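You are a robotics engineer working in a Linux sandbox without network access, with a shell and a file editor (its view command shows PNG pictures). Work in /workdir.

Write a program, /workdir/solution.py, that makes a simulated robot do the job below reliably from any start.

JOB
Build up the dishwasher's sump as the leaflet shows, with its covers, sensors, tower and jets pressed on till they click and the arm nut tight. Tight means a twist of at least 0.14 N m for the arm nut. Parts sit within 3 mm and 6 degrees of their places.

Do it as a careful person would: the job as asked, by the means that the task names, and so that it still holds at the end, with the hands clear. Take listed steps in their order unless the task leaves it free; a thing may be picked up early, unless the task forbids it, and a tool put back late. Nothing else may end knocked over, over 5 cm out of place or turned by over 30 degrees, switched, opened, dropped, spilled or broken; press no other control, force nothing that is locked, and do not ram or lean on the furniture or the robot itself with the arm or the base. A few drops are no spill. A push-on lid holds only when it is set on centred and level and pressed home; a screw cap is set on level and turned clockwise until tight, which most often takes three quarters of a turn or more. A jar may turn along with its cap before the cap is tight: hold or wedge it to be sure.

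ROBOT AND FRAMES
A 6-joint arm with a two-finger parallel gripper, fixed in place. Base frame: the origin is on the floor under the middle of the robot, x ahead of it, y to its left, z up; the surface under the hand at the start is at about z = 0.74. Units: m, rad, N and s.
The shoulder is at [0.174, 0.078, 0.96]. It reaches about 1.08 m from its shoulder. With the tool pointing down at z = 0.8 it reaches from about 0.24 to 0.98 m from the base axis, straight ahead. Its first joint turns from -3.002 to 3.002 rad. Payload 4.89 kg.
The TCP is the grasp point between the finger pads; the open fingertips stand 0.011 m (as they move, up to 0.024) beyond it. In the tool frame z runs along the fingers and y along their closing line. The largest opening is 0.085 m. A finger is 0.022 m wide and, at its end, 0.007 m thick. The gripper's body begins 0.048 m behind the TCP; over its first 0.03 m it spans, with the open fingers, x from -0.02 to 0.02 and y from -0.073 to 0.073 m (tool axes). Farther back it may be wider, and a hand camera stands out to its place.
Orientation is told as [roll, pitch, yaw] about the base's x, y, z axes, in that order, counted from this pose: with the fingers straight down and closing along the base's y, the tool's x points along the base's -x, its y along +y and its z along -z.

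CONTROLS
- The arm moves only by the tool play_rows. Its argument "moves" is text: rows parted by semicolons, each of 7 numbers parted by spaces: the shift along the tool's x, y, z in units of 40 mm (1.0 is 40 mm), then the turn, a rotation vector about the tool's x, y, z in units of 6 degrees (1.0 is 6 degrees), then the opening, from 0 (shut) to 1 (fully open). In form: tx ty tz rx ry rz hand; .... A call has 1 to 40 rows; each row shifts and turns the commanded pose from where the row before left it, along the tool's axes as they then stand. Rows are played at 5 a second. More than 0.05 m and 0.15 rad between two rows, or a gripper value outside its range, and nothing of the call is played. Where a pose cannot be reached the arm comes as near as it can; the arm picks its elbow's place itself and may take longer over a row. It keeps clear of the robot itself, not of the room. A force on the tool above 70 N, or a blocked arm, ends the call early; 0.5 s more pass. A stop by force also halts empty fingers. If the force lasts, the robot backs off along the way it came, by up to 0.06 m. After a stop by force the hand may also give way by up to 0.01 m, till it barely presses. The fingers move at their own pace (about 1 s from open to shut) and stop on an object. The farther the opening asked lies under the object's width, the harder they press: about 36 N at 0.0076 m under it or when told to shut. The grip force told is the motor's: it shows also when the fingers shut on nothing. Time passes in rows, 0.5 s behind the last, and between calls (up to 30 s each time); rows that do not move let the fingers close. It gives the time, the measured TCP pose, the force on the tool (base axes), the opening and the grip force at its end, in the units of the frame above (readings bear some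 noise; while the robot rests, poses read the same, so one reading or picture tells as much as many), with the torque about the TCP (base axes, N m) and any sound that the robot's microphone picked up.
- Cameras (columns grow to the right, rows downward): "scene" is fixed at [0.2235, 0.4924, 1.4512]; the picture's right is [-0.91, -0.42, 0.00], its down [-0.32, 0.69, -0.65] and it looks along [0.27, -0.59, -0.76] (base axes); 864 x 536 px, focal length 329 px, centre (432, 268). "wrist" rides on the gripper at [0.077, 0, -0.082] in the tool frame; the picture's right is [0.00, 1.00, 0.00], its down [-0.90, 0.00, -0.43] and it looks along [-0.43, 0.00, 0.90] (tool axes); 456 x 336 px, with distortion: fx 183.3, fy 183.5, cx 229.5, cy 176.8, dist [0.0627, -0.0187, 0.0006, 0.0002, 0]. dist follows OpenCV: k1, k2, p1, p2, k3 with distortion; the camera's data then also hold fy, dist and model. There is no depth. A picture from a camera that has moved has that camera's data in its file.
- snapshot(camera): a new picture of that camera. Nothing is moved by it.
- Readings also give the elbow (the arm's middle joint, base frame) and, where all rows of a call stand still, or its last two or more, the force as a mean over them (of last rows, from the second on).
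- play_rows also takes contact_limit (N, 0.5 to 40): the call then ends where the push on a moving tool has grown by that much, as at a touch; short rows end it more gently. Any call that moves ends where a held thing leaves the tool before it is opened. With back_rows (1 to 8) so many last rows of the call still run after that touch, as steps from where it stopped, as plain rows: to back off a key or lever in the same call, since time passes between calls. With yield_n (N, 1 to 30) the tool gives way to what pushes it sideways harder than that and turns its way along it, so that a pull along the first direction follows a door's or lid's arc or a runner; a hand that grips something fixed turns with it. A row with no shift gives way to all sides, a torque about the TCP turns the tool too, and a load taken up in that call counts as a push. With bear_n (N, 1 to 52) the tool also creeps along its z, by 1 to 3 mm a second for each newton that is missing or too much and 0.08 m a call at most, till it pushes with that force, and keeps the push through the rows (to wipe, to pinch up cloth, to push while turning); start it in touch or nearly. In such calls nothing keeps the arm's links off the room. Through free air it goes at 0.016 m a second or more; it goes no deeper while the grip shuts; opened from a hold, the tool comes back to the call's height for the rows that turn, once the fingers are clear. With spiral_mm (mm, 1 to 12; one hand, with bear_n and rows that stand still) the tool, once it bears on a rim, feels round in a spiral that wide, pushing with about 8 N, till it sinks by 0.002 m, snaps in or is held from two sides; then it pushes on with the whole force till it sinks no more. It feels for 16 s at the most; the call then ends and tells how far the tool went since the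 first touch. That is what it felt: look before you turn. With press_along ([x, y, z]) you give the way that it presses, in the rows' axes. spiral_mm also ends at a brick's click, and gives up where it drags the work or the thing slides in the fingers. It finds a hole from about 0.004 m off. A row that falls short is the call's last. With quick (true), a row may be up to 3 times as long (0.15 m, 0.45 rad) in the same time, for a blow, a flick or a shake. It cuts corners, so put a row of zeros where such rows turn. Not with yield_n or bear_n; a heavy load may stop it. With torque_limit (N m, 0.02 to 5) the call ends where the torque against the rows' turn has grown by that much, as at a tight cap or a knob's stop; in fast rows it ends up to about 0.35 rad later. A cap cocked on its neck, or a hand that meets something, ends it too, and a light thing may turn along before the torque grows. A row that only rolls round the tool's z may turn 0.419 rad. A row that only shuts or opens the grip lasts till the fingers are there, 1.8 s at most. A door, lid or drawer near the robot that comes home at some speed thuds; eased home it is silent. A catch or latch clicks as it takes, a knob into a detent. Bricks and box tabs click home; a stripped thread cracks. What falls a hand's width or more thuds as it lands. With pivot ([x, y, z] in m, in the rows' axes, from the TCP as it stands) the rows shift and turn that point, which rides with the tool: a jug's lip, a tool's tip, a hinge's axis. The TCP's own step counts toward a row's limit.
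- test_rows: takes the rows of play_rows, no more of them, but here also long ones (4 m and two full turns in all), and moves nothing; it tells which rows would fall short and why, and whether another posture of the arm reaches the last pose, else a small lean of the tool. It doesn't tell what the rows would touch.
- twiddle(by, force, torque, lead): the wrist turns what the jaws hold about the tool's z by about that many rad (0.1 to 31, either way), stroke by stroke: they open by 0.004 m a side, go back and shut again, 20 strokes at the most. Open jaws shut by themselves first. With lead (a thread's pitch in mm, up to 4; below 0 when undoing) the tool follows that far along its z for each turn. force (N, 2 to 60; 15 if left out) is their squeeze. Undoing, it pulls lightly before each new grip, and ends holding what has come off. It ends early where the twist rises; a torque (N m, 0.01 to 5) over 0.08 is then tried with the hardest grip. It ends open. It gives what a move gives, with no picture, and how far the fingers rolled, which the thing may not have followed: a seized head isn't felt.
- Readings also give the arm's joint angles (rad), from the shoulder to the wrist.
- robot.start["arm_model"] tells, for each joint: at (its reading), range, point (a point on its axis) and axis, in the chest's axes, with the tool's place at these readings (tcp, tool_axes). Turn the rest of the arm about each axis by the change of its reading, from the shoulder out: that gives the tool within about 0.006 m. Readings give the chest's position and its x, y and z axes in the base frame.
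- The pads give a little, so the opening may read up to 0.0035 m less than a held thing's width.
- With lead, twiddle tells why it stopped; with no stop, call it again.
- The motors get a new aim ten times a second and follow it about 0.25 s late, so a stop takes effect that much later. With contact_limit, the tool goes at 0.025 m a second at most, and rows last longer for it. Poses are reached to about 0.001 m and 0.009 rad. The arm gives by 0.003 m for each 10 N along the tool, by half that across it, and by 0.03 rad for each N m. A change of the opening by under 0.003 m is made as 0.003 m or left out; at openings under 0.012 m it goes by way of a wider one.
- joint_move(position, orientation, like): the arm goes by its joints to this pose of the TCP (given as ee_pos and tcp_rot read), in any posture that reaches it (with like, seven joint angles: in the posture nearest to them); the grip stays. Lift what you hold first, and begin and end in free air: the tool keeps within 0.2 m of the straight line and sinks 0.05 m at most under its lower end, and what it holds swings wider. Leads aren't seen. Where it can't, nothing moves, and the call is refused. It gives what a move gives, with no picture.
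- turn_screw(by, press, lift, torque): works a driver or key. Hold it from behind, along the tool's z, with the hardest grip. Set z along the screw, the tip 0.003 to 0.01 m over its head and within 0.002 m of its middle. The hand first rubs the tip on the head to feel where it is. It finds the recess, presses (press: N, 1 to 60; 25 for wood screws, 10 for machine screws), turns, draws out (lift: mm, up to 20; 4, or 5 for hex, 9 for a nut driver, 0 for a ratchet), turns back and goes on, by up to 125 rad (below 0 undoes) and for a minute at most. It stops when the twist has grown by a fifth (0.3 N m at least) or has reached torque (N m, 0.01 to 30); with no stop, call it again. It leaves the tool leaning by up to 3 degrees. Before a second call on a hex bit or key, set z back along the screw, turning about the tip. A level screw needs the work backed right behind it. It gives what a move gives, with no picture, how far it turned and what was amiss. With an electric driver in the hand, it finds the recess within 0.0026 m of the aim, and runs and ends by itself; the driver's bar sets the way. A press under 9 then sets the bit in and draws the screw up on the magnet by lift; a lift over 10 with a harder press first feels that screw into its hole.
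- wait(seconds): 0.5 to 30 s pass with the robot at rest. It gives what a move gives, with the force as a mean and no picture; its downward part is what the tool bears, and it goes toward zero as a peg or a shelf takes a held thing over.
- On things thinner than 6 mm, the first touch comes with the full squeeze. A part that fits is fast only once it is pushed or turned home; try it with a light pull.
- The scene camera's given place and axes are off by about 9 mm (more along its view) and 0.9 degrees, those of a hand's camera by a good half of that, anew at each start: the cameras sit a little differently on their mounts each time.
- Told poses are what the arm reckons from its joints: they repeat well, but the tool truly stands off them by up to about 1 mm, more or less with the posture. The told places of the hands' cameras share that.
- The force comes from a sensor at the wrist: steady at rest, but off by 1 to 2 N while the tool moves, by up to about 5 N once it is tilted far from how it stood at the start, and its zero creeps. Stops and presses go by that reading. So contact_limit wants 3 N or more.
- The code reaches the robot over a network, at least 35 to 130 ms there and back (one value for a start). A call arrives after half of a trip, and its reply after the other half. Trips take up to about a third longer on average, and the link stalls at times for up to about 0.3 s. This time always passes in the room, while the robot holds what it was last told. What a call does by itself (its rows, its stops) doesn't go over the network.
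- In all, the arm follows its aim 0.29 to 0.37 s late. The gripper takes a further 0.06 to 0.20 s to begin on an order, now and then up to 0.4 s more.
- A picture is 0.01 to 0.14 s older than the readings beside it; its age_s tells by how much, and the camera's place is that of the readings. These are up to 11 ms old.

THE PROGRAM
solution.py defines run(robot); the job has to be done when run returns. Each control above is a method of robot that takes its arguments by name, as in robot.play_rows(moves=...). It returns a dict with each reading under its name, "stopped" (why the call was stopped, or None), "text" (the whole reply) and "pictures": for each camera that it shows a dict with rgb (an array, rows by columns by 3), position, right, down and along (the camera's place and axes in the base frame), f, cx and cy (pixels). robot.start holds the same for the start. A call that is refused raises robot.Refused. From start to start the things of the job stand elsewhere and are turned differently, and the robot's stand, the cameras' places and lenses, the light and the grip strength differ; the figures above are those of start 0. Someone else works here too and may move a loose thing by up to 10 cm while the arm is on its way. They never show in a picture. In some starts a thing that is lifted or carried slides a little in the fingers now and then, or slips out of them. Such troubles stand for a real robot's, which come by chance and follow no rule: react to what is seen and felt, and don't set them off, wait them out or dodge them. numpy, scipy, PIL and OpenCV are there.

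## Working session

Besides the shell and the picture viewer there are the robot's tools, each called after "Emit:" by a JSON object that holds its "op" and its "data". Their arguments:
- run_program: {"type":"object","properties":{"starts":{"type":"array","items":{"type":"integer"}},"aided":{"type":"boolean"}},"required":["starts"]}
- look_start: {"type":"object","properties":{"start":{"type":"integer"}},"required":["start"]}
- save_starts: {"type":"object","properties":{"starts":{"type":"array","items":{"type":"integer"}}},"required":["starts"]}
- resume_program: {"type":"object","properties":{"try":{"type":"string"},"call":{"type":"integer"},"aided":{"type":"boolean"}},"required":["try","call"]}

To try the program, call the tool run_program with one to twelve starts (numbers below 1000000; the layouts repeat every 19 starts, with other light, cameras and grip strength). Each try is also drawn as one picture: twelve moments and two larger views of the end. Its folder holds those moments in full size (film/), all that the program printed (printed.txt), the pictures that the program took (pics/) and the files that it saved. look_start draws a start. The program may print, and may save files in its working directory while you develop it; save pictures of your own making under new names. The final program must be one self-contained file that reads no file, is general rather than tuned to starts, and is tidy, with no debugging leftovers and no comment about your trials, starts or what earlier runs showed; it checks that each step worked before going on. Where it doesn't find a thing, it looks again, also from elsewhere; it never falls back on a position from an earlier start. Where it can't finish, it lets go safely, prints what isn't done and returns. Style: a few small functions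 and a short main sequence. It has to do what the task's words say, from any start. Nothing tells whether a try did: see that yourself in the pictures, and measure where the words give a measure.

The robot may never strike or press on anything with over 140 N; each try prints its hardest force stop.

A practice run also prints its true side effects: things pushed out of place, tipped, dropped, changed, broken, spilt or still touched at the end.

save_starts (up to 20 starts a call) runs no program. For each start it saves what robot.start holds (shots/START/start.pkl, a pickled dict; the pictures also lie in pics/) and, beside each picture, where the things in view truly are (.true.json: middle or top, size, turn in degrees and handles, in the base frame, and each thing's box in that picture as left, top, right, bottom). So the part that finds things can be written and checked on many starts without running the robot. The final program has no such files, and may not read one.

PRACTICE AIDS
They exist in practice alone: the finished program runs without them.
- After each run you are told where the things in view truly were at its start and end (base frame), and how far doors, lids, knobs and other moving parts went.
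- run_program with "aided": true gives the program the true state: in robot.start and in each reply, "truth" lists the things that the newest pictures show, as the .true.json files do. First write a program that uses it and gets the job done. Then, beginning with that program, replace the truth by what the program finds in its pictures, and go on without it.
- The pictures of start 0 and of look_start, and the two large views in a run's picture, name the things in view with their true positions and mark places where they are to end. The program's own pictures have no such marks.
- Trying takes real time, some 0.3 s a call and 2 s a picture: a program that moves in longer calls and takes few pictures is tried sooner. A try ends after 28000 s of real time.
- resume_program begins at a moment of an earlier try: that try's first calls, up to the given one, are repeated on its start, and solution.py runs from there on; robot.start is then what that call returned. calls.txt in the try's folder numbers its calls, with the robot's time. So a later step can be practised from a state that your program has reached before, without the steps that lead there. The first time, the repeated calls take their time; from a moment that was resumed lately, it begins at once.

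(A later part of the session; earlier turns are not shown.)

```bash
cd /workdir; cat src/2b_search.py src/3_arm.py
```

```text
# ---------------------------------------------------------------- finding things

def tilt(place):
    return np.degrees(np.arccos(np.clip(place[2, 2], -1, 1)))


def middle(thing, place=None):
    return carry(thing.place if place is None else place, thing.shape.middle)


def top_of(thing):
    return carry(thing.place, thing.shape.corners)[:, 2].max()


def distance(things, points):
    """Distance of each point from the nearest of the things and the table."""
    nearest = points[..., 2]
    for thing in things:
        nearest = np.minimum(nearest, thing.shape.distance(carry(np.linalg.inv(thing.place), points)))
    return nearest


def floor(things, point):
    """The height of the surface that a thing at this point stands on; thin walls don't count."""
    heights = np.arange(0, 130, 0.5)
    columns = np.array([level(np.tile(point[:2] + shift, (len(heights), 1)), 0) + np.outer(heights, (0, 0, 1))
                        for shift in ((3, 3), (-3, -3), (3, -3), (-3, 3))])
    return ((distance(things, columns) < 0.01) * heights).max(1).min()


def overlaps(thing, place, others):
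    """Whether the thing at this place would share its room with one of the others."""
    core = carry(place, thing.shape.middle + 0.5 * (thing.shape.corners[::3] - thing.shape.middle))
    return any((prism_distance(other.shape.prisms, carry(np.linalg.inv(other.place), core)).min(-1) < 0).mean() > 0.2
               for other in others)


def colour_match(views, thing, place):
    """How much more the thing's outline is filled with its colour than what lies round it."""
    inside, outside = [np.zeros(3)], [np.zeros(1)]
    for view in views:
        blocks = [view.project(carry(place, np.vstack([level(rim, bottom), level(rim, top)])))
                  for rim, bottom, top in thing.shape.walls if bottom >= thing.bare]
        pixels = np.vstack(blocks)
        low, high = np.maximum(pixels.min(0) - 8, 0).astype(int), np.maximum(pixels.max(0) + 8, 0).astype(int)
        window = np.s_[low[1]:high[1], low[0]:high[0]]
        free, tint = view.free[window], view.tint(thing.colour)[window]
        if free.any():
            mask = np.zeros_like(free)
            for block in blocks:
                cv2.fillConvexPoly(mask, cv2.convexHull((block - low).round().astype(np.int32)), 1)
            inside.append(tint[mask * free > 0])
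            outside.append(tint[(cv2.dilate(mask, np.ones((13, 13))) - cv2.dilate(mask, np.ones((5, 5)))) * free > 0])
    return np.concatenate(inside).mean() - 0.7 * np.concatenate(outside).mean()


def match(views, thing, place):
    """How well the thing at this place explains the pictures; edges and colour both have to fit."""
    edges, share = agreement(views, thing.shape, place)
    return np.sqrt(max(edges, 0) * max(colour_match(views, thing, place), 0)) * min(1, 2 * share)


def colour_plan(views, colour, grid):
    """How much the points of the grid have the colour in the pictures that show them."""
    pixels = [view.project(grid) for view in views]
    seen = np.array([sample(view.free, at) for view, at in zip(views, pixels)])
    return ((seen * [sample(view.tint(colour), at) for view, at in zip(views, pixels)]).sum(0) + 0.01) / (seen.sum(0) + 0.03)


def proposals(views, thing, box, others, count):
    """The places in the box (low corner, high corner) where most of the thing's colour is, clear of the others."""
    shape = thing.shape
    step = float(np.clip(shape.radius / 12, 2, 5))
    grid = np.stack(np.meshgrid(*[np.arange(low, high, step) for low, high in zip(*box)], [3]), -1)[:, :, 0]
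    plans = [colour_plan(views, thing.colour, grid + (0, 0, z)) for z in (shape.middle[2], shape.height)[:1 + (shape.radius < 30)]]
    for plan, other in product(plans, others):
        rim = cv2.convexHull(((carry(other.place, other.shape.corners)[:, :2] - box[0]) / step).astype(np.int32))
        cv2.fillConvexPoly(plan, rim, 0)
    span = np.arange(-int(shape.radius / step + 5), int(shape.radius / step + 6)) * step
    patch = np.stack(np.meshgrid(span, span, [0]), -1)[:, :, 0]
    tries, scores = list(product(np.arange(0, 180, 4) if shape.radius > 60 else [0], plans)), []
    for yaw, plan in tries:
        off = plan_distance(shape.prisms, carry(frame(yaw=-yaw), patch)[..., None, :2]).min(-1)
        inner, ring = off < 0, (off > step) & (off < 4 * step)
        scores.append(cv2.filter2D(plan, -1, inner / inner.sum() - 0.9 * ring / ring.sum()))
    best, which, found = np.max(scores, 0), np.argmax(scores, 0), []
    least = max(0.08, 0.3 * best.max())
    while len(found) < count and best.max() > least:
        at = np.unravel_index(best.argmax(), best.shape)
        found.append(frame(*grid[at][:2], 0, tries[which[at]][0]))
        best[np.hypot(*(grid - grid[at])[..., :2].transpose(2, 0, 1)) < np.clip(1.5 * shape.radius, 15, 100)] = 0
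    return found


def set_down(thing, point, ground, yaw, pitch=0.0, height=0.0):
    """The thing's place with its middle over the point."""
    place = frame(0, 0, floor(ground, point) + height, yaw, pitch)
    place[:2, 3] = point[:2] - middle(thing, place)[:2]
    return place


def snug(views, thing, places, ground, span):
    """The best fit of the thing near any of the places, at rest on the ground, and its score."""
    step = 1.0 if span < 15 else 2.0
    tries = sorted((scan(views, thing, place, span, step) for place in places), key=lambda found: -found[0])
    fits = []
    for _, place in tries[:2]:
        start = min(places, key=lambda start: np.abs(start - place)[:3, :3].sum())
        sink = floor(ground, middle(thing, place)) - floor(ground, middle(thing, start))
        if sink:
            place = scan(views, thing, nudged(place, np.eye(6)[2] * sink), 6, 1)[1]
        place = refine(views, thing.shape, place, SLIDE_AND_TURN if thing.period or tilt(place) > 1 else SLIDE)
        fits.append((match(views, thing, place), place))
    return max(fits, key=lambda fit: fit[0])


def in_sight(views, thing, place):
    return [view for view in views if view.shows(carry(place, thing.shape.corners)).mean() > 0.3]


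def best_fit(views, thing, guess, ground, span, enough=CLEAR_MATCH):
    """The thing's score and place near the guess: upright if that fits well, else in the best of its rests."""
    point, wide = guess[:3, 3], thing.shape.radius > 60
    sight = in_sight(views, thing, guess)
    yaws = heading(guess) + (np.add.outer((0, 180), (-3, 0, 3)).ravel() if wide else np.arange(0, max(thing.period, 1), 15))
    start = set_down(thing, point, ground, 0)
    fits = [snug(sight, thing, [turned(frame(z=lift) @ start, yaw) for yaw in yaws], ground, span)
            for lift in {0, thing.propped}]
    if thing.seat and max(score for score, _ in fits) < enough:
        for pitch, height in thing.shape.rests():
            start = set_down(thing, point, ground, 0, pitch, height)
            turns = yaws if pitch == 180 else range(0, 360, 15)
            score, place = snug(sight, thing, [frame(*point, yaw) @ frame(*-point) @ start for yaw in turns], ground, span)
            fits.append((score - (0.1 if pitch == 180 else 0.04), place))
    return max(fits, key=lambda fit: fit[0])


def search(views, thing, box, ground, others):
    """Scores and places, the best first, of what looks like the thing in the box."""
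    span = 22 if thing.shape.radius > 28 else 12

    def promise(guess):
        place = set_down(thing, guess[:3, 3], ground, heading(guess))
        return scan(in_sight(views, thing, place), thing, place, span, 2)[0]

    guesses = sorted(proposals(views, thing, box, others, 4 if thing.shape.radius > 60 else 16), key=promise)[-4:]
    fits = [best_fit(views, thing, guess, ground, span) for guess in guesses]
    return sorted((fit for fit in fits if not overlaps(thing, fit[1], others)), key=lambda fit: -fit[0])

# ---------------------------------------------------------------- arm

def posture(pose):
    """How far the arm is stretched (1 is the most that is used), its first and last joint, and its wrist's housings."""
    tool = hand_frame(pose)
    along = tool[:3, 2]
    wrist = tool[:3, 3] - 242 * along - SHOULDER
    first = np.arctan2(wrist[1], wrist[0]) - np.arcsin(134 / np.hypot(*wrist[:2]))
    side = np.array([-np.sin(first), np.cos(first), 0])
    out = np.array([-along[2] * side[1], along[2] * side[0], along[0] * side[1] - along[1] * side[0]])
    out /= np.linalg.norm(out)
    last = np.arctan2(out @ tool[:3, 1], -out @ tool[:3, 0])
    housings = np.array([wrist, wrist - 100 * out, wrist - 100 * out - 134 * side])
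    return np.linalg.norm(housings[2]) / 803, np.degrees(first), np.degrees(last), housings + SHOULDER


def reachable(pose):
    stretch, _, last, _ = posture(pose)
    return stretch <= 1 and abs(last) <= 166


def within_reach(pose):
    """The pose, drawn towards the robot as far as the arm needs it."""
    pose = np.array(pose, float)
    while posture(pose)[0] > 1.005:
        pose[:2] *= 0.997
    return pose


class Arm:
    def __init__(self, robot):
        self.robot = robot
        self.opening, self.clicked, self.popped = FULL_GAP, False, False
        self.read(robot.start)
        self.aim, self.unloaded = self.tool, self.force

    def read(self, reply):
        self.tool = np.eye(4)
        self.tool[:3, :3] = Rotation.from_euler("xyz", reply["tcp_rot"]).as_matrix() * (-1, 1, -1)
        self.tool[:3, 3] = np.array(reply["ee_pos"]) * 1000 - TABLE
        self.pose = pose_of(self.tool)
        self.gap = reply["finger_gap"] * 1000
        self.force, self.twist = np.array(reply["force"]), reply["wrist_torque"][2]
        self.joints = np.degrees(reply["joint angles"])
        self.stopped = reply["stopped"]
        heard = reply["text"].partition("heard")[2]
        self.clicked |= "snap" in heard or "click" in heard
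        self.popped |= "pop" in heard

    def play(self, rows, **options):
        """Plays rows of (shift in mm, turn in degrees, opening in mm); tells whether all were played."""
        for batch in np.split(np.array(rows, float), range(40, len(rows), 40)):
            moves = ";".join(" ".join(f"{value:.5f}" for value in row) for row in batch / (40, 40, 40, 6, 6, 6, FULL_GAP))
            self.read(self.robot.play_rows(moves=moves, **options))
            for row in batch:
                self.aim = self.aim @ nudged(np.eye(4), row[:6])
            if self.stopped or "bear_n" in options:
                self.aim = self.tool
            if self.stopped and "left the tool" in self.stopped:
                raise Trouble("it slipped out of the fingers")
            if self.stopped:
                return False
        return True

    def rows_through(self, legs):
        """Rows along straight legs (pose, mm a row), turning the way that the last joint allows."""
        rows, tool, start, roll = [], self.aim, pose_of(self.aim), self.joints[0] - self.joints[-1]
        for pose, step in legs:
            _, first, last, _ = posture(pose)
            way = pose - start
            way[3] = first - last - roll + wrap(way[3] - (first - last - roll))
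            count = int(max(1, np.ceil(np.linalg.norm(way[:3]) / step), np.ceil(np.hypot(*way[3:]) / 8.2)))
            for i in range(1, count + 1):
                between = hand_frame(within_reach(start + way * i / count))
                rows.append([*change_between(tool, between), self.opening])
                tool = between
            start, roll = pose, first - last
        return rows

    def move(self, *legs):
        """Moves through free air and comes to rest. The aim is drawn towards the readings, which wander round it."""
        if not self.play(self.rows_through(legs) + [self.row()]):
            raise Trouble(f"a move ended early: {self.stopped}")
        self.aim = self.aim @ nudged(np.eye(4), 0.3 * change_between(self.aim, self.tool))
        self.unloaded = self.force

    def row(self, shift=(0, 0, 0), roll=0.0):
        return [*shift @ self.tool[:3, :3], 0, 0, roll, self.opening]

    def feel_down(self, pose, force=5.0):
        """Goes straight over the pose and slowly down to it; tells whether it touched something on the way."""
        legs = [(raised(pose, max(self.pose[2] - 1, pose[2])), 4), (pose, 4)]
        touched = not self.play(self.rows_through(legs), contact_limit=force)
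        if touched and "row's line" in self.stopped:
            self.aim = hand_frame(raised(pose, self.pose[2]))
        return touched

    def load(self):
        return self.force - self.unloaded

    def bear(self, push):
        """Takes one step towards pressing straight down with that force."""
        return self.play([self.row(np.maximum(self.load() - (0, 0, push), -13) * GIVE / 3)] * 3)

    def press(self, push):
        """Presses down until that force is reached or something clicks, then eases off."""
        for _ in range(7):
            if self.clicked or self.load()[2] > push - 3 or not self.bear(push):
                break
        self.ease()

    def ease(self):
        if np.linalg.norm(self.load()) > 5:
            self.bear(2)

    def grip(self, opening):
        self.opening = float(np.clip(opening, 0, FULL_GAP))
        self.play([self.row()])
```

```bash
cd /workdir; cat src/4_plan.py src/5_cell.py
```

```text
# ---------------------------------------------------------------- choosing a grip

@dataclass
class Grip:
    pose: np.ndarray        # of the hand as it shuts
    width: float            # of the part between the fingers
    opening: float          # on the way down
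    hold: np.ndarray        # the part's place in the tool frame
    goal: np.ndarray        # where the part is carried to
    home: bool              # whether that is its seat


@lru_cache
def hand_balls(gap):
    """Balls (x, y, z, radius) in the tool frame that fill the hand."""
    balls = [(x, y, -48, 0) for x in (-20, -7, 7, 20) for y in (-20, -7, 7, 20)]
    balls += [(0, 0, -105, 44), (0, 0, -150, 46), (86, 0, -91, 22), (58, 0, -100, 22), (-47, 0, -102, 24)]
    for i, block in enumerate(finger_blocks(gap)):
        low, high, counts = block[0:4], block[4:8], (9, 3, 11) if i % 3 == 0 else (5, 3, 4)
        for x, y, z in product(*(np.linspace(0, 1, count) for count in counts)):
            balls.append((*np.outer((1 - x, x), (1 - y, y)).ravel() @ (low + z * (high - low)), 1.5 * (i % 3 > 0)))
    return np.array(balls)


def clearance(things, pose, gap):
    """The room between the hand and the things, a little generous from above."""
    balls = hand_balls(gap)
    centres = np.vstack([carry(hand_frame(pose), balls[:, :3]), posture(pose)[3]]) + (0, 0, 1.5)
    radii = np.append(balls[:, 3], (62, 62, 66))
    room = (centres[:, 2] - radii).min()
    for thing in things:
        local = carry(np.linalg.inv(thing.place), centres)
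        near = (np.hypot(*local[:, :2].T) - radii < thing.shape.radius + 6) & (local[:, 2] - radii < thing.shape.height + 6)
        if near.any():
            room = min(room, (thing.shape.distance(local[near]) - radii[near]).min())
    return room


def tightness(room):
    return max(0.0, 2.8 - room) ** 2 + 0.3 * max(0.0, 5 - room) + 40 * (room < 0.4)


def cheapest(options, extra):
    """Of options (cost, ...), the least total and its outcome, where extra tells (further cost, outcome) for one."""
    best = np.inf, None
    for cost, *option in sorted(options, key=lambda option: option[0]):
        if cost >= best[0]:
            break
        more, outcome = extra(*option)
        if cost + more < best[0]:
            best = cost + more, outcome
    return best


def grip_pose(part, yaw, lean, share, offset):
    """The hand's pose with that share of the part's band on the pads, so far off their middle, and the width there."""
    bottom, top, width, aside = part.band
    turn, length = hand_frame((0, 0, 0, yaw, lean))[:3, :3], share * (top - bottom)
    along = abs(turn[:, 2] @ part.place[:3, 2])
    depth = length / 2 * along + 4.5 * (1 - along ** 2)
    centre = carry(part.place, np.array([aside, 0, top - length / 2]))
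    if abs(turn[:, 1] @ part.place[:3, 2]) > 0.5:
        span = (carry(part.place, part.shape.corners) - centre) @ turn[:, 1]
        centre, width = centre + turn[:, 1] * (span.max() + span.min()) / 2, np.ptp(span)
    return np.array([*centre - turn @ (offset, 0, finger_reach(width) - depth), yaw, lean]), width


def grip_options(part, arm, avoid):
    """Ways to take the part, as (cost, yaw, lean, share, offset); a lying part may also be taken by its ends."""
    upright, lying = tilt(part.place) < 20, 20 < tilt(part.place) < 160
    skews = (0, 180) if lying else part.skews or range(0, 360, 15)
    ways = list(product(skews, range(-40, 41, 10) if upright else range(-45, 61, 5))) + [(90, 0), (-90, 0)] * int(lying)
    for (skew, lean), share, offset in product(ways, (1, 0.7, 0.45), (0, 3.5, -3.5, 7, -7)):
        yaw = wrap(skew + heading(part.place) * (lying or bool(part.skews)))
        cost = abs(wrap(yaw - arm.pose[3])) / 90 + abs(yaw) / 180 + abs(offset) * 0.4 + (1 - share) * 6
        cost += max(0.1 * lean, -0.2 * lean) * upright + 6 * sum(abs(wrap(yaw - tried, 180)) < 20 for tried in avoid)
        yield cost, yaw, lean, share, offset


def choose_grip(part, arm, things, goals, avoid):
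    """The best way to take the part and set it at one of the goals (cost, place, home), clear of the things."""
    known = {}

    def set_down_cost(pose, gap, goal, home):
        if not reachable(pose) or not -46 < pose[4] < 61:
            return np.inf, None
        key = tuple(pose.round(1))
        if key not in known:
            known[key] = tightness(clearance(things, pose, gap))
        return known[key], (goal, home)

    def grip_cost(yaw, lean, share, offset):
        pose, width = grip_pose(part, yaw, lean, share, offset)
        narrow, wide = round(width + 6), min(round(width + 13), FULL_GAP)
        if narrow > FULL_GAP or not reachable(pose) or not reachable(raised(pose, pose[2] + 60)):
            return np.inf, None
        tight = tightness(clearance(things + [part], pose, narrow))
        if tight > 40:
            return np.inf, None
        hold, options = np.linalg.inv(hand_frame(pose)) @ part.place, []
        for cost, goal, home in goals:
            tool, screwed = goal @ np.linalg.inv(hold), home and part.name == NUT
            if abs(tool[2, 1]) < 0.02 and not (screwed and (lean or offset)):
                put = pose_of(tool)
                roll = abs(posture(put)[2] + 150) / 30 if screwed else abs(wrap(put[3] - yaw)) / 120 + abs(put[3]) / 240
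                options.append((cost + roll, put, narrow, goal, home))
        cost, outcome = cheapest(options, set_down_cost)
        roomy = tightness(clearance(things + [part], pose, wide)) < tight + 1.5
        return tight + cost + 1.5 * (not roomy), outcome and Grip(pose, width, wide if roomy else narrow, hold, *outcome)

    return cheapest(grip_options(part, arm, avoid), grip_cost)[1]


# ---------------------------------------------------------------- the work place

class Cell:
    """The arm, its camera and what is known of the things on the table."""

    def __init__(self, robot):
        self.robot, self.arm = robot, Arm(robot)
        self.mount, self.gain = np.zeros(6), np.ones(3)
        self.sump, self.parts = sump(), parts()
        self.trays, self.fixtures, self.leaflet, self.held = [], [], None, None

    def standing(self, but=None):
        """All that stands on the table at a known place."""
        return [thing for thing in [self.sump, *self.trays, *self.fixtures, *self.parts]
                if thing.place is not None and thing not in (but, self.held)]

    def ground(self):
        return [self.sump, *self.trays, *(part for part in self.parts if part.fitted)]

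    def seat_of(self, part, turn=0.0):
        return self.sump.place @ frame(*part.seat, turn)

    def look(self):
        picture = self.robot.snapshot(camera="wrist")["pictures"]["wrist"]
        return View(picture, self.arm.tool, self.arm.gap, self.mount, self.gain)

    def part(self, name):
        return next(part for part in self.parts if part.name == name)

    def safe_height(self, pose):
        """The height at which the hand and its load pass over all that stands on the way to the pose."""
        arm, load, way = self.arm, self.held, np.linspace(self.arm.pose, pose, 25)
        balls = np.vstack([hand_balls(round(gap))[::2] for gap in (arm.gap, arm.opening)]
                          + ([level(carry(load.grip.hold, load.shape.corners), 0)] if load else []))
        points = np.array([carry(hand_frame((0, 0, 0, 0, lean)), balls[:, :3]) for lean in way[::6, 4]])
        sweep, drop = np.hypot(points[..., 0], points[..., 1]) + balls[:, 3] + 40, balls[:, 3] - points[..., 2]
        height = 32 + drop.max()
        for thing in self.standing():
            corners = carry(thing.place, thing.shape.corners)
            away = np.hypot(*(way[:, :2] - corners.mean(0)[:2]).T).min() - np.hypot(*(corners - corners.mean(0))[:, :2].T).max()
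            height = max(height, corners[:, 2].max() + drop[sweep > away].max(initial=-np.inf))
        return height + 12

    def travel(self, pose):
        """Goes to the pose over all that stands by the way; with a load it stays that high above it."""
        arm, height = self.arm, self.safe_height(pose)
        if not self.held and apart(pose, arm.pose)[[0, 1, 3, 4]].max() < 4:
            return arm.move((pose, SLOW))
        legs = [(raised(arm.pose, min(height, arm.pose[2] + 24)), SLOW), (raised(arm.pose, height), FAST)]
        legs = legs * int(arm.pose[2] < height) + [(raised(pose, max(height, pose[2])), FAST)]
        arm.move(*legs, *[(pose, SLOW)] * int(pose[2] < height and not self.held))

    def look_at(self, x, y, yaw, back):
        """A picture with the fingers pointing at this place from so far, leaning as far as the reach asks."""
        self.arm.opening = FULL_GAP
        poses = [np.array([*carry(frame(x, y, 0, yaw, -lean), np.array([0, 0, back])), yaw, -lean]) for lean in range(0, 31, 5)]
        self.travel(next(filter(reachable, poses), within_reach(poses[-1])))
        return self.look()

    def box(self):
        """The corners of the stretch of table where parts may be."""
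        middles = np.array([tray.place[:2, 3] for tray in self.trays])
        return np.array([middles.min(0) - (280, 320), middles.max(0) + (175, 320)])

    def identify(self, views, part, box, least=POOR_MATCH):
        """Gives the part the place in the box that looks most like it; tells whether there is one."""
        others = [thing for thing in self.standing(part) if thing in self.parts]
        fits = [(score, place) for score, place in search(views, part, box, self.ground(), others)
                if score > least and distance([self.leaflet], middle(part, place) + (0, 0, 20)) > 0]
        part.place = fits[0][1] if fits else None
        print("  identify", part.name, [(round(s, 2), p[:3, 3].round().tolist(), round(tilt(p))) for s, p in fits])  # dev
        return bool(fits)


def find_sump(views, thing, near):
    places = [frame(near[0] + x, near[1] + y, 0, yaw) for x in (-70, 0, 70) for y in (-70, 0, 70) for yaw in range(0, 360, 6)]
    best = max((scan(views, thing, place, 39, 3) for place in places), key=lambda found: found[0])[1]
    return refine(views, thing.shape, best, SLIDE_AND_TURN)


def find_trays(cell):
    """Finds both trays from high up; returns the pictures."""
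    views = []
    for x, y in ((600, 220), (560, 0), (560, 440), (450, 220)):
        cell.arm.move((np.array([x, y, 360, 0, -12.0]), FAST))
        views.append(cell.look())
        table = np.median(views[0].rgb[10:150].reshape(-1, 3), 0) / WOOD
        views[-1].balance(table.mean() / table)
        cell.trays = []
        for _ in range(2):
            fits = search(views, tray(), np.array([(350, -550), (1100, 950)]), [], cell.trays)
            if fits and fits[0][0] > POOR_MATCH:
                cell.trays.append(replace(tray(), place=fits[0][1]))
        if len(cell.trays) == 2:
            return views
    raise Trouble("the trays were not found")


def calibrate_on_sump(cell, guess):
    """Fits the camera's mount and white balance to the sump, from four sides; tells whether the sump was there."""
    views = []
    for x, y, yaw in ((0, 10, 90), (20, 70, 0), (20, -70, 0), (0, -10, -90)):
        cell.arm.move((np.array([guess[0, 3] + x, guess[1, 3] + y, 140, yaw, 0]), FAST))
        views.append(cell.look())
    cell.sump.place, cell.mount = calibrate(views, cell.sump, guess)
    deck = carry(cell.sump.place, level(np.array(list(product(range(-90, 70, 8), (-52, 48, 55, 80)))), 20))
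    grey = np.median(np.vstack([sample(view.rgb, view.project(deck))[view.shows(deck)] for view in views]), 0)
    cell.gain = grey.mean() / grey
    print("  calibrated", cell.mount.round(2), cell.sump.place[:2, 3].round(1), heading(cell.sump.place).round(1), [round(agreement([v], cell.sump.shape, cell.sump.place)[0], 2) for v in views])  # dev
    return min(agreement([view], cell.sump.shape, cell.sump.place)[0] for view in views) > 0.25


def tray_views(cell):
    views, between = [], np.mean([tray.place[:2, 3] for tray in cell.trays], 0)
    for tray in sorted(cell.trays, key=lambda tray: -tray.place[1, 3]):
        x, y = tray.place[:2, 3]
        out = np.sign(y - between[1])
        views += [cell.look_at(x + dx, y + out * dy, 0, 165) for dx, dy in ((-60, -60), (40, 20), (-40, 170))]
    return views


def survey(cell):
    """Finds the trays, the sump, the leaflet and the loose parts."""
    for _ in range(3):
        views = find_trays(cell)
        between = np.mean([tray.place[:2, 3] for tray in cell.trays], 0)
        if calibrate_on_sump(cell, find_sump(views, cell.sump, between - (30, 0))):
            break
    else:
        raise Trouble("the sump was not found")
    wall = Shape([(0, 310, 0, 50, 0, 50, abs(cell.trays[0].place[1, 3] - between[1]))])
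    cell.leaflet = Thing("leaflet", wall, place=frame(between[0] + 172, between[1], 0, 0, 15))
    views = tray_views(cell)
    for tray in cell.trays:
        tray.place = refine(views, tray.shape, scan(views, tray, tray.place, 20, 2)[1], SLIDE_AND_TURN)
    sockets = holders()
    sockets.place = max((turned(tray.place, yaw) for tray in cell.trays for yaw in (0, 180)),
                        key=lambda place: agreement(views, sockets.shape, place)[0])
    cell.fixtures = [sockets]
    print("  trays", [(t.place[:2, 3].round(1).tolist(), round(heading(t.place), 1)) for t in cell.trays + [sockets]])  # dev
    identify_all(cell, views)


def identify_all(cell, views):
    """Places first the parts that are plain to see, the large before the small, and then the rest."""
    for least, part in product((0.45, POOR_MATCH), sorted(cell.parts, key=lambda part: -part.shape.radius)):
        if part.place is None:
            cell.identify(views, part, cell.box(), least)
```

```bash
cd /workdir; cat src/6_steps.py src/dev.py
```

```text
# ---------------------------------------------------------------- taking a part

def hunt(cell, part, near):
    """Looks for a part that is not where it was: first round that point, then all over the table."""
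    box = cell.box()
    if near is not None:
        views = [cell.look_at(near[0] + x, near[1] + y, 0, 170) for x, y in ((-40, -50), (-40, 50))]
        if cell.identify(views, part, np.clip([near[:2] - 170, near[:2] + 170], *box)):
            return
    views = [cell.look_at(x, y, 0, 190) for x in (box[0, 0] + 110, box[0, 0] + 290) for y in np.linspace(*box[:, 1] + (130, -130), 5)]
    if not cell.identify(views, part, box):
        raise Trouble("it is nowhere to be seen")


def free_spots(cell, part):
    """Places on the bare table in front of the trays, the nearest first."""
    low, high = cell.box()
    spots = np.array(list(product(low[0] + np.array([40, 0]), np.arange(low[1] + 240, high[1] - 240, 50), [6])), float)
    spots = spots[distance(cell.standing(part), spots + (0, 0, 1e3)) > 0]
    room = np.min([np.hypot(*(spots - thing.place[:3, 3])[:, :2].T) - thing.shape.radius for thing in cell.standing(part)
                   if thing not in cell.trays], 0)
    order = np.argsort(np.hypot(*(spots - part.place[:3, 3])[:, :2].T) + 50 * np.maximum(part.shape.radius + 45 - room, 0))
    return spots[order[:2], :2]


def goals_for(cell, part):
    """Where the part may go next, as (cost, place, home): its seat, or else a spot where it is better to take."""
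    goals = [(0, cell.seat_of(part, turn), True) for turn in range(0, 360, part.period or 15)]
    rests = [(15, 0, 0)] + [(30, pitch, height) for pitch, height in part.shape.rests() if pitch < 120 and tilt(part.place) > 20]
    for (x, y), (cost, pitch, height), yaw in product(free_spots(cell, part), rests, range(0, 360, 30)):
        goals.append((cost, frame(x, y, height, yaw, pitch), False))
    return goals


def plan(cell, part, avoid):
    return choose_grip(part, cell.arm, cell.standing(part) + [cell.leaflet], goals_for(cell, part), avoid)


def look_closely(cell, part):
    """Corrects the places of the part and its neighbours from above; tells whether it was still where it had been."""
    arm, near = cell.arm, middle(part)
    views, guess = [cell.look()], frame(*near[:2], 0, heading(part.place))
    score, place = best_fit(views, part, guess, cell.ground(), 12, enough=0.7)
    if score > POOR_MATCH and tilt(place) > 20:
        hover(cell, part, for_viewing(np.array([*near, arm.pose[3] - 70 * np.sign(arm.pose[3] + 0.1), 0])))
        views.append(cell.look())
        score, place = best_fit(views, part, guess, cell.ground(), 12, enough=0.7)
    print("  close", part.name, round(score, 2), place[:3, 3].round(1), round(heading(place), 1), round(tilt(place)), "shift", (middle(part, place) - middle(part)).round(1))  # dev
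    if score < POOR_MATCH:
        if not cell.identify(views[-1:], part, np.clip([near[:2] - 130, near[:2] + 130], *cell.box())):
            hunt(cell, part, near)
        return False
    part.place = place
    for other in cell.standing(part):
        if other.seat and not other.fitted and np.linalg.norm(middle(other) - near) < 70:
            better = refine(views, other.shape, other.place, SLIDE)
            other.place = better if match(views, other, better) > CLEAR_MATCH else other.place
    return np.linalg.norm(middle(part) - near) < 3.5


def for_viewing(pose):
    """The pose with the camera no lower than the reach asks."""
    poses = [np.array([*pose[:4], lean]) for lean in np.linspace(max(pose[4], 0), pose[4], 5)]
    return next(filter(reachable, poses), pose)


def clear_above(cell, part, pose):
    """The pose, raised till the fingers can open and shut freely over the part."""
    pose = raised(pose, top_of(part) + 35 + 0.1 * abs(pose[4]))
    while min(clearance(cell.standing(), pose, gap) for gap in (20, 45, 65, 85)) < 5:
        pose[2] += 4
    return pose


def hover(cell, part, pose):
    pose = clear_above(cell, part, pose)
    if apart(pose, cell.arm.pose).max() > 4:
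        cell.travel(pose)


def approach(cell, part, avoid):
    """Hovers over the part until it is seen lying still under the hand; returns the grip for it."""
    for _ in range(6):
        grip = plan(cell, part, avoid) if tilt(part.place) < 20 else None
        cell.arm.opening = max(grip.opening, 45) if grip else FULL_GAP
        hover(cell, part, for_viewing(grip.pose if grip else np.array([*middle(part), 35, 0])))
        if look_closely(cell, part):
            grip = plan(cell, part, avoid)
            if not grip:
                raise Trouble("the hand has no room to take it")
            hover(cell, part, grip.pose)
            return grip
    raise Trouble("it does not stay where it was seen")


def holds(arm, part):
    return -4.2 < arm.gap - part.grip.width < 2.5


def squeeze(arm, part):
    arm.grip(part.grip.width - (12 if part.clicks or part.name == NUT or part.shape.radius > 60 else 6))


def take(cell, part, grip):
    arm, part.grip = cell.arm, grip
    if arm.opening != grip.opening:
        arm.grip(grip.opening)
    for force in (6, 8):
        if not arm.feel_down(grip.pose, force) or arm.pose[2] < grip.pose[2] + 2:
            break
    else:
        raise Trouble("the fingers met something on the way down")
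    squeeze(arm, part)
    if not holds(arm, part):
        raise Trouble("the fingers did not get hold of it")
    cell.held = part
    grip.hold[:3, 3] += (grip.pose[:3] - arm.pose[:3]) @ arm.tool[:3, :3] * (1, 0, 1)


def let_go(cell, part):
    """Opens the fingers a little and draws them up off the part."""
    arm = cell.arm
    part.place, cell.held = arm.tool @ part.grip.hold, None
    arm.ease()
    arm.grip(part.grip.width + 7)
    arm.move((clear_above(cell, part, arm.pose), SLOW))


# ---------------------------------------------------------------- fitting a part

def assembly(cell):
    """The shape of the sump with all that is on it."""
    prisms, holes = [cell.sump.shape.prisms], [cell.sump.shape.holes]
    for part in cell.parts:
        if part.fitted:
            x, y, z = part.seat
            prisms.append(part.shape.prisms + (z, z, 0, x, y, 0, 0, 0))
            holes.append(part.shape.holes + (z, z, 0, x, y, 0, 0, 0))
    return Shape(np.vstack(prisms), np.vstack(holes))


def refit_sump(cell, view):
    """Corrects the place of the sump and of all on it; returns the change."""
    built = replace(cell.sump, shape=assembly(cell))
    place = refine([view], built.shape, scan([view], built, built.place, 4, 1)[1], SLIDE_AND_TURN)
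    score = agreement([view], built.shape, place)[0]
    print("  sump", round(score, 2), (place[:2, 3] - built.place[:2, 3]).round(1), round(heading(place) - heading(built.place), 2))  # dev
    if score < 0.22:
        place = max(place, find_sump([view], built, place[:2, 3]), key=lambda place: agreement([view], built.shape, place)[0])
    change = place @ np.linalg.inv(built.place)
    for thing in [cell.sump] + [part for part in cell.parts if part.fitted]:
        thing.place = change @ thing.place
    return change


def check_hold(cell, view):
    """Sees whether the part still sits in the fingers as it was taken."""
    arm, part = cell.arm, cell.held
    if not holds(arm, part):
        raise Trouble("it slipped out of the fingers")
    place = arm.tool @ part.grip.hold
    axes = arm.tool[:3, :3].T
    ways = np.array([(*axes[0], 0, 0, 0), (*axes[2], 0, 0, 0), (0, 0, 0, *axes[1])] + [(0, 0, 0, 0, 0, 1)] * bool(part.period))
    seen = refine([view], part.shape, scan([view], part, place, 8, 1, axes[[0, 2]])[1], ways)
    print("  hold", part.name, round(match([view], part, place), 2), round(match([view], part, seen), 2), ((middle(part, seen) - middle(part, place)) @ axes.T).round(1), round(tilt(seen), 1), round(wrap(heading(seen) - heading(place)), 1))  # dev
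    view.cover(carry(place, part.shape.corners))


def bring_over_seat(cell, part, goal):
    """Carries the part over its seat and finds that anew; returns the seat's place."""
    for _ in range(3):
        cell.travel(for_viewing(pose_of(goal @ np.linalg.inv(part.grip.hold))))
        view, before = cell.look(), goal
        check_hold(cell, view)
        goal = refit_sump(cell, view) @ goal
        if part.name.endswith("jet"):
            rotor = cell.part(SPRAY_ARM)
            tries = [scan([view], rotor, turned(rotor.place, yaw), 2, 1) for yaw in range(-20, 21)]
            rotor.place = refine([view], rotor.shape, max(tries, key=lambda found: found[0])[1], SLIDE_AND_TURN)
            skew = wrap(heading(rotor.place) - heading(cell.sump.place), 180)
            stud = frame(*rotor.place[:2, 3], 0, heading(cell.sump.place) + skew) @ frame(*part.seat)
            print("  stud", round(skew, 2), (stud[:2, 3] - goal[:2, 3]).round(1))  # dev
            goal[:2, 3] = stud[:2, 3]
        if np.linalg.norm(goal[:3, 3] - before[:3, 3]) < 6:
            return goal
    raise Trouble("the sump does not stay where it was seen")


def lower(cell, part, goal):
    """Lowers the held part onto the goal by touch, trying round about where it catches on a rim."""
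    arm = cell.arm
    pose, guided = pose_of(goal @ np.linalg.inv(part.grip.hold)), part.entry - goal[2, 3]
    if abs(pose[4] - arm.pose[4]) > 3:
        cell.travel(pose)
    height, bottom = pose[2] + guided + 5, pose[2] + (-3 if part.clicks or part.name == NUT else 0.7)
    for shift in ROUND_ABOUT:
        aim = np.array([*carry(frame(*pose[:4]), np.array([*shift, 0])), *pose[3:]])
        arm.move(*[(raised(arm.pose, height), SLOW)] * int(arm.pose[2] < height), (raised(aim, height), SLOW))
        for force in (5, 8, 12):
            touched = arm.feel_down(raised(aim, bottom), force)
            print("  lowered", part.name, shift, force, round(arm.pose[2] - pose[2], 1))  # dev
            if not touched or arm.pose[2] < pose[2] + 2.2:
                break
        if part.clicks and arm.pose[2] < pose[2] + guided - 1:
            arm.press(25)
        if arm.clicked or arm.pose[2] < pose[2] + np.clip(guided - 4, 2.2, 6):
            return
        height = arm.pose[2] + 3.5
    raise Trouble("it does not go down into its place")


def push_home(cell, part):
    """Presses on the top of the part, or of what is on it, with the shut fingers; tells whether it clicked."""
    arm, nut = cell.arm, cell.part(NUT)
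    cap = nut if part.name == TOWER and nut.fitted else part
    top = np.array([*cap.place[:2, 3], top_of(cap) + finger_reach(0)])
    poses = [np.array([*top, yaw, 0]) for yaw in arm.pose[3] + np.array([0, 45, -45, 90, -90, 180])]
    pose = min(filter(reachable, poses), key=lambda pose: tightness(clearance(cell.standing(cap), pose, 0)))
    arm.opening, arm.clicked = 0, False
    cell.travel(raised(pose, pose[2] + 14))
    arm.feel_down(raised(pose, pose[2] - 4))
    if arm.pose[2] > pose[2] - 3.5:
        arm.press(58)
    print("  pushed", part.name, round(arm.pose[2] - pose[2], 1), arm.clicked)  # dev
    arm.move((clear_above(cell, cap, pose), SLOW))
    return arm.clicked


def mend(cell):
    """Presses home again what was heard to pop off: the tower first, then the parts nearest to the hand."""
    arm = cell.arm
    for _ in range(3):
        if arm.popped:
            arm.popped = False
            suspects = [part for part in cell.parts if part.fitted and part.clicks]
            suspects.sort(key=lambda part: np.linalg.norm(middle(part) - arm.pose[:3]) * (part.name != TOWER))
            if not any(push_home(cell, part) for part in suspects):
                print("Something popped, but nothing clicked when it was pressed.")


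def tighten(arm, nut):
    """Screws the held nut down, stroke by stroke, until it is tight."""
    zero, lowest = arm.twist, arm.pose[2] - 10.5
    arm.play([arm.row(roll=23)] * int((160 - arm.joints[-1]) // 23), bear_n=4, torque_limit=0.15)
    for _ in range(12):
        while (arm.stopped or abs(arm.twist - zero) > 0.1) and abs(arm.twist - zero) < 0.24 and arm.joints[-1] < 155:
            arm.play([arm.row(roll=3)] * 2)
        if abs(arm.twist - zero) >= 0.24:
            return
        if arm.popped:
            arm.clicked = False
            arm.press(45)
            arm.popped = not arm.clicked
        arm.grip(nut.grip.width + 10)
        arm.play([arm.row(roll=-23)] * int((arm.joints[-1] + 165) // 23))
        zero = arm.twist
        squeeze(arm, nut)
        sink = np.clip((arm.pose[2] - lowest) / 13, 0, 23 / 180)
        arm.play([arm.row((0, 0, -sink), 23)] * 13, torque_limit=0.15)
    raise Failure("the nut does not come tight")


def sits_right(cell, part, doubt):
    """Looks whether the part is in its seat and turned the right way; in doubt, only a clear sight will do."""
    view = cell.look()
    seat = min((cell.seat_of(part, turn) for turn in range(0, 360, part.period or 360)),
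               key=lambda seat: abs(wrap(heading(seat) - heading(part.place))))
    tries = [scan([view], part, turned(seat, yaw), 4, 1) for yaw in (range(-12, 13, 3) if part.period else [0])]
    place = refine([view], part.shape, max(tries, key=lambda found: found[0])[1], SLIDE_AND_TURN if part.period else SLIDE)
    score, off = match([view], part, place), change_between(seat, place)
    print("  seated", part.name, round(score, 2), off[[0, 1, 5]].round(1), doubt)  # dev
    right = np.hypot(*off[:2]) < 2.4 and abs(off[5]) < 4.2
    right = right and score > 0.33 if doubt else score > 0.12 and (right or score < 0.45)
    part.place = turned(seat, off[5]) if right else place
    return right


def fit(cell, part, goal):
    """Sets the held part into its seat and makes it fast there."""
    arm = cell.arm
    goal = bring_over_seat(cell, part, goal)
    arm.clicked = False
    lower(cell, part, goal)
    if part.name == NUT:
        cell.held = None
        tighten(arm, part)
    let_go(cell, part)
    if part.name == NUT:
        part.fitted = True
    elif part.clicks and arm.clicked:
        part.place, part.fitted = goal, True
    else:
        settle(cell, part, part.place[2, 3] > goal[2, 3] + 2.5)


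def settle(cell, part, doubt):
    """Counts the part as fitted if it is seen in its seat and, where it has to, clicks home there."""
    if not sits_right(cell, part, doubt and not part.clicks):
        raise Trouble("it does not sit right")
    if part.clicks and not push_home(cell, part):
        raise Trouble("it does not click home")
    part.fitted = True


def set_aside(cell, part, goal):
    pose = pose_of(goal @ np.linalg.inv(part.grip.hold))
    cell.travel(pose)
    cell.arm.move((raised(pose, pose[2] + 12), SLOW))
    cell.arm.feel_down(raised(pose, pose[2] - 4), 4)
    let_go(cell, part)
    part.place = goal


def recover(cell):
    """Gets the hand free and empty after a step that failed."""
    arm, part = cell.arm, cell.held
    arm.ease()
    if part and holds(arm, part):
        part.place = arm.tool @ part.grip.hold
        return set_aside(cell, part, frame(*free_spots(cell, part)[0], 0, heading(part.place)))
    if part:
        part.place, cell.held = None, None
    arm.grip(max(arm.opening, arm.gap + 6))
    arm.move((raised(arm.pose, arm.pose[2] + 30), SLOW))


def install(cell, part):
    """Takes the part and fits it, trying anew after whatever goes wrong."""
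    avoid, near = [], None
    for _ in range(8):
        grip = None
        try:
            if near is not None:
                recover(cell)
            if part.place is None:
                hunt(cell, part, near)
            near = None
            grip = approach(cell, part, avoid)
            print("  grip", part.name, grip.pose.round(1), grip.opening, grip.home, pose_of(grip.goal @ np.linalg.inv(grip.hold)).round(), grip.hold[:3, 3].round(1))  # dev
            take(cell, part, grip)
            (fit if grip.home else set_aside)(cell, part, grip.goal)
        except Trouble as trouble:
            print(f"{part.name}: {trouble}")
            avoid += [grip.pose[3]] if grip and not cell.held else []
            near = cell.arm.pose[:3]
        if part.fitted:
            return mend(cell)
    raise Failure(f"the {part.name} could not be fitted")


def run(robot):
    cell = Cell(robot)
    try:
        survey(cell)
        for part in cell.parts:
            install(cell, part)
        print("The sump is built up.")
    except (Trouble, Failure, robot.Refused) as trouble:
        print(f"Stopped: {trouble}. Not fitted: {', '.join(part.name for part in cell.parts if not part.fitted)}.")
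    with suppress(Trouble, robot.Refused):
        recover(cell)
        cell.arm.move((raised(cell.arm.pose, max(cell.arm.pose[2], 230)), 2 * SLOW))


_run = run
np.set_printoptions(suppress=True, legacy='1.25')
_cells, _init = [], Cell.__init__


def _new(self, robot):
    _init(self, robot); _cells.append(self)


Cell.__init__ = _new


def _state():
    c = _cells[-1]
    return dict(mount=c.mount.copy(), gain=c.gain.copy(), sump=c.sump.place, trays=[t.place for t in c.trays], fixtures=[t.place for t in c.fixtures],
                leaflet=c.leaflet and (c.leaflet.place, c.leaflet.shape.prisms), parts={p.name: (p.place, p.fitted) for p in c.parts},
                held=c.held and (c.held.name, c.held.grip.hold.copy(), c.held.grip.width))


class _Spy:
    def __init__(s, robot):
        import time
        s.states = {}
        s.robot, s.start, s.Refused, s.rec, s.t0, s.clock = robot, robot.start, robot.Refused, [('start', {}, robot.start)], time.time(), 0

    def __getattr__(s, name):
        def call(**kw):
            import time, pickle
            r = getattr(s.robot, name)(**kw)
            s.rec.append((name, kw, r))
            if name == 'snapshot' and _cells: s.states[len(s.rec) - 1] = _state()
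            s.clock = r.get('clock', s.clock)
            skip = ('clock', 'ee_pos', 'tcp_rot', 'force:', 'wrist_torque', 'finger_gap', 'gripper_force', 'joint', 'elbow', 'chest', 'mean force')
            extra = ' | '.join(l[:110] for l in r['text'].split('\n') if not l.startswith(skip))
            opts = {k: v for k, v in kw.items() if k != 'moves'}
            if 'ee_pos' in r:
                print('   #%d t%.0f w%.0f %s n%d %s p(%.1f %.1f %.1f) y%.0f l%.0f F%s T%.3f g%.1f/%.0f %s' % (len(s.rec) - 1, s.clock, time.time() - s.t0, name[:4], kw.get('moves', '').count(';') + 1, opts or '',
                      r['ee_pos'][0] * 1e3, r['ee_pos'][1] * 1e3, r['ee_pos'][2] * 1e3 - 740, np.degrees(r['tcp_rot'][2]), np.degrees(r['tcp_rot'][1]), r['force'], r['wrist_torque'][2], r['finger_gap'] * 1e3, r['gripper_force'], extra))
            else:
                print('   #%d %s' % (len(s.rec) - 1, name))
            return r
        return call


def run(robot):
    import sys, pickle, traceback, time
    out = sys.stdout
    sys.stdout = open('log.txt', 'w', buffering=1)
    spy = _Spy(robot)
    try:
        _run(spy)
    except Exception:
        traceback.print_exc(file=sys.stdout)
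    finally:
        pickle.dump(spy.rec, open('rec.pkl', 'wb')); pickle.dump(spy.states, open('states.pkl', 'wb'))
        sys.stdout.close(); sys.stdout = out
        lines = [l for l in open('log.txt') if not l.startswith('  ')]
        print('sim %.0f wall %.0f' % (spy.clock, time.time() - spy.t0), ''.join(lines[-2:])[-200:])
```

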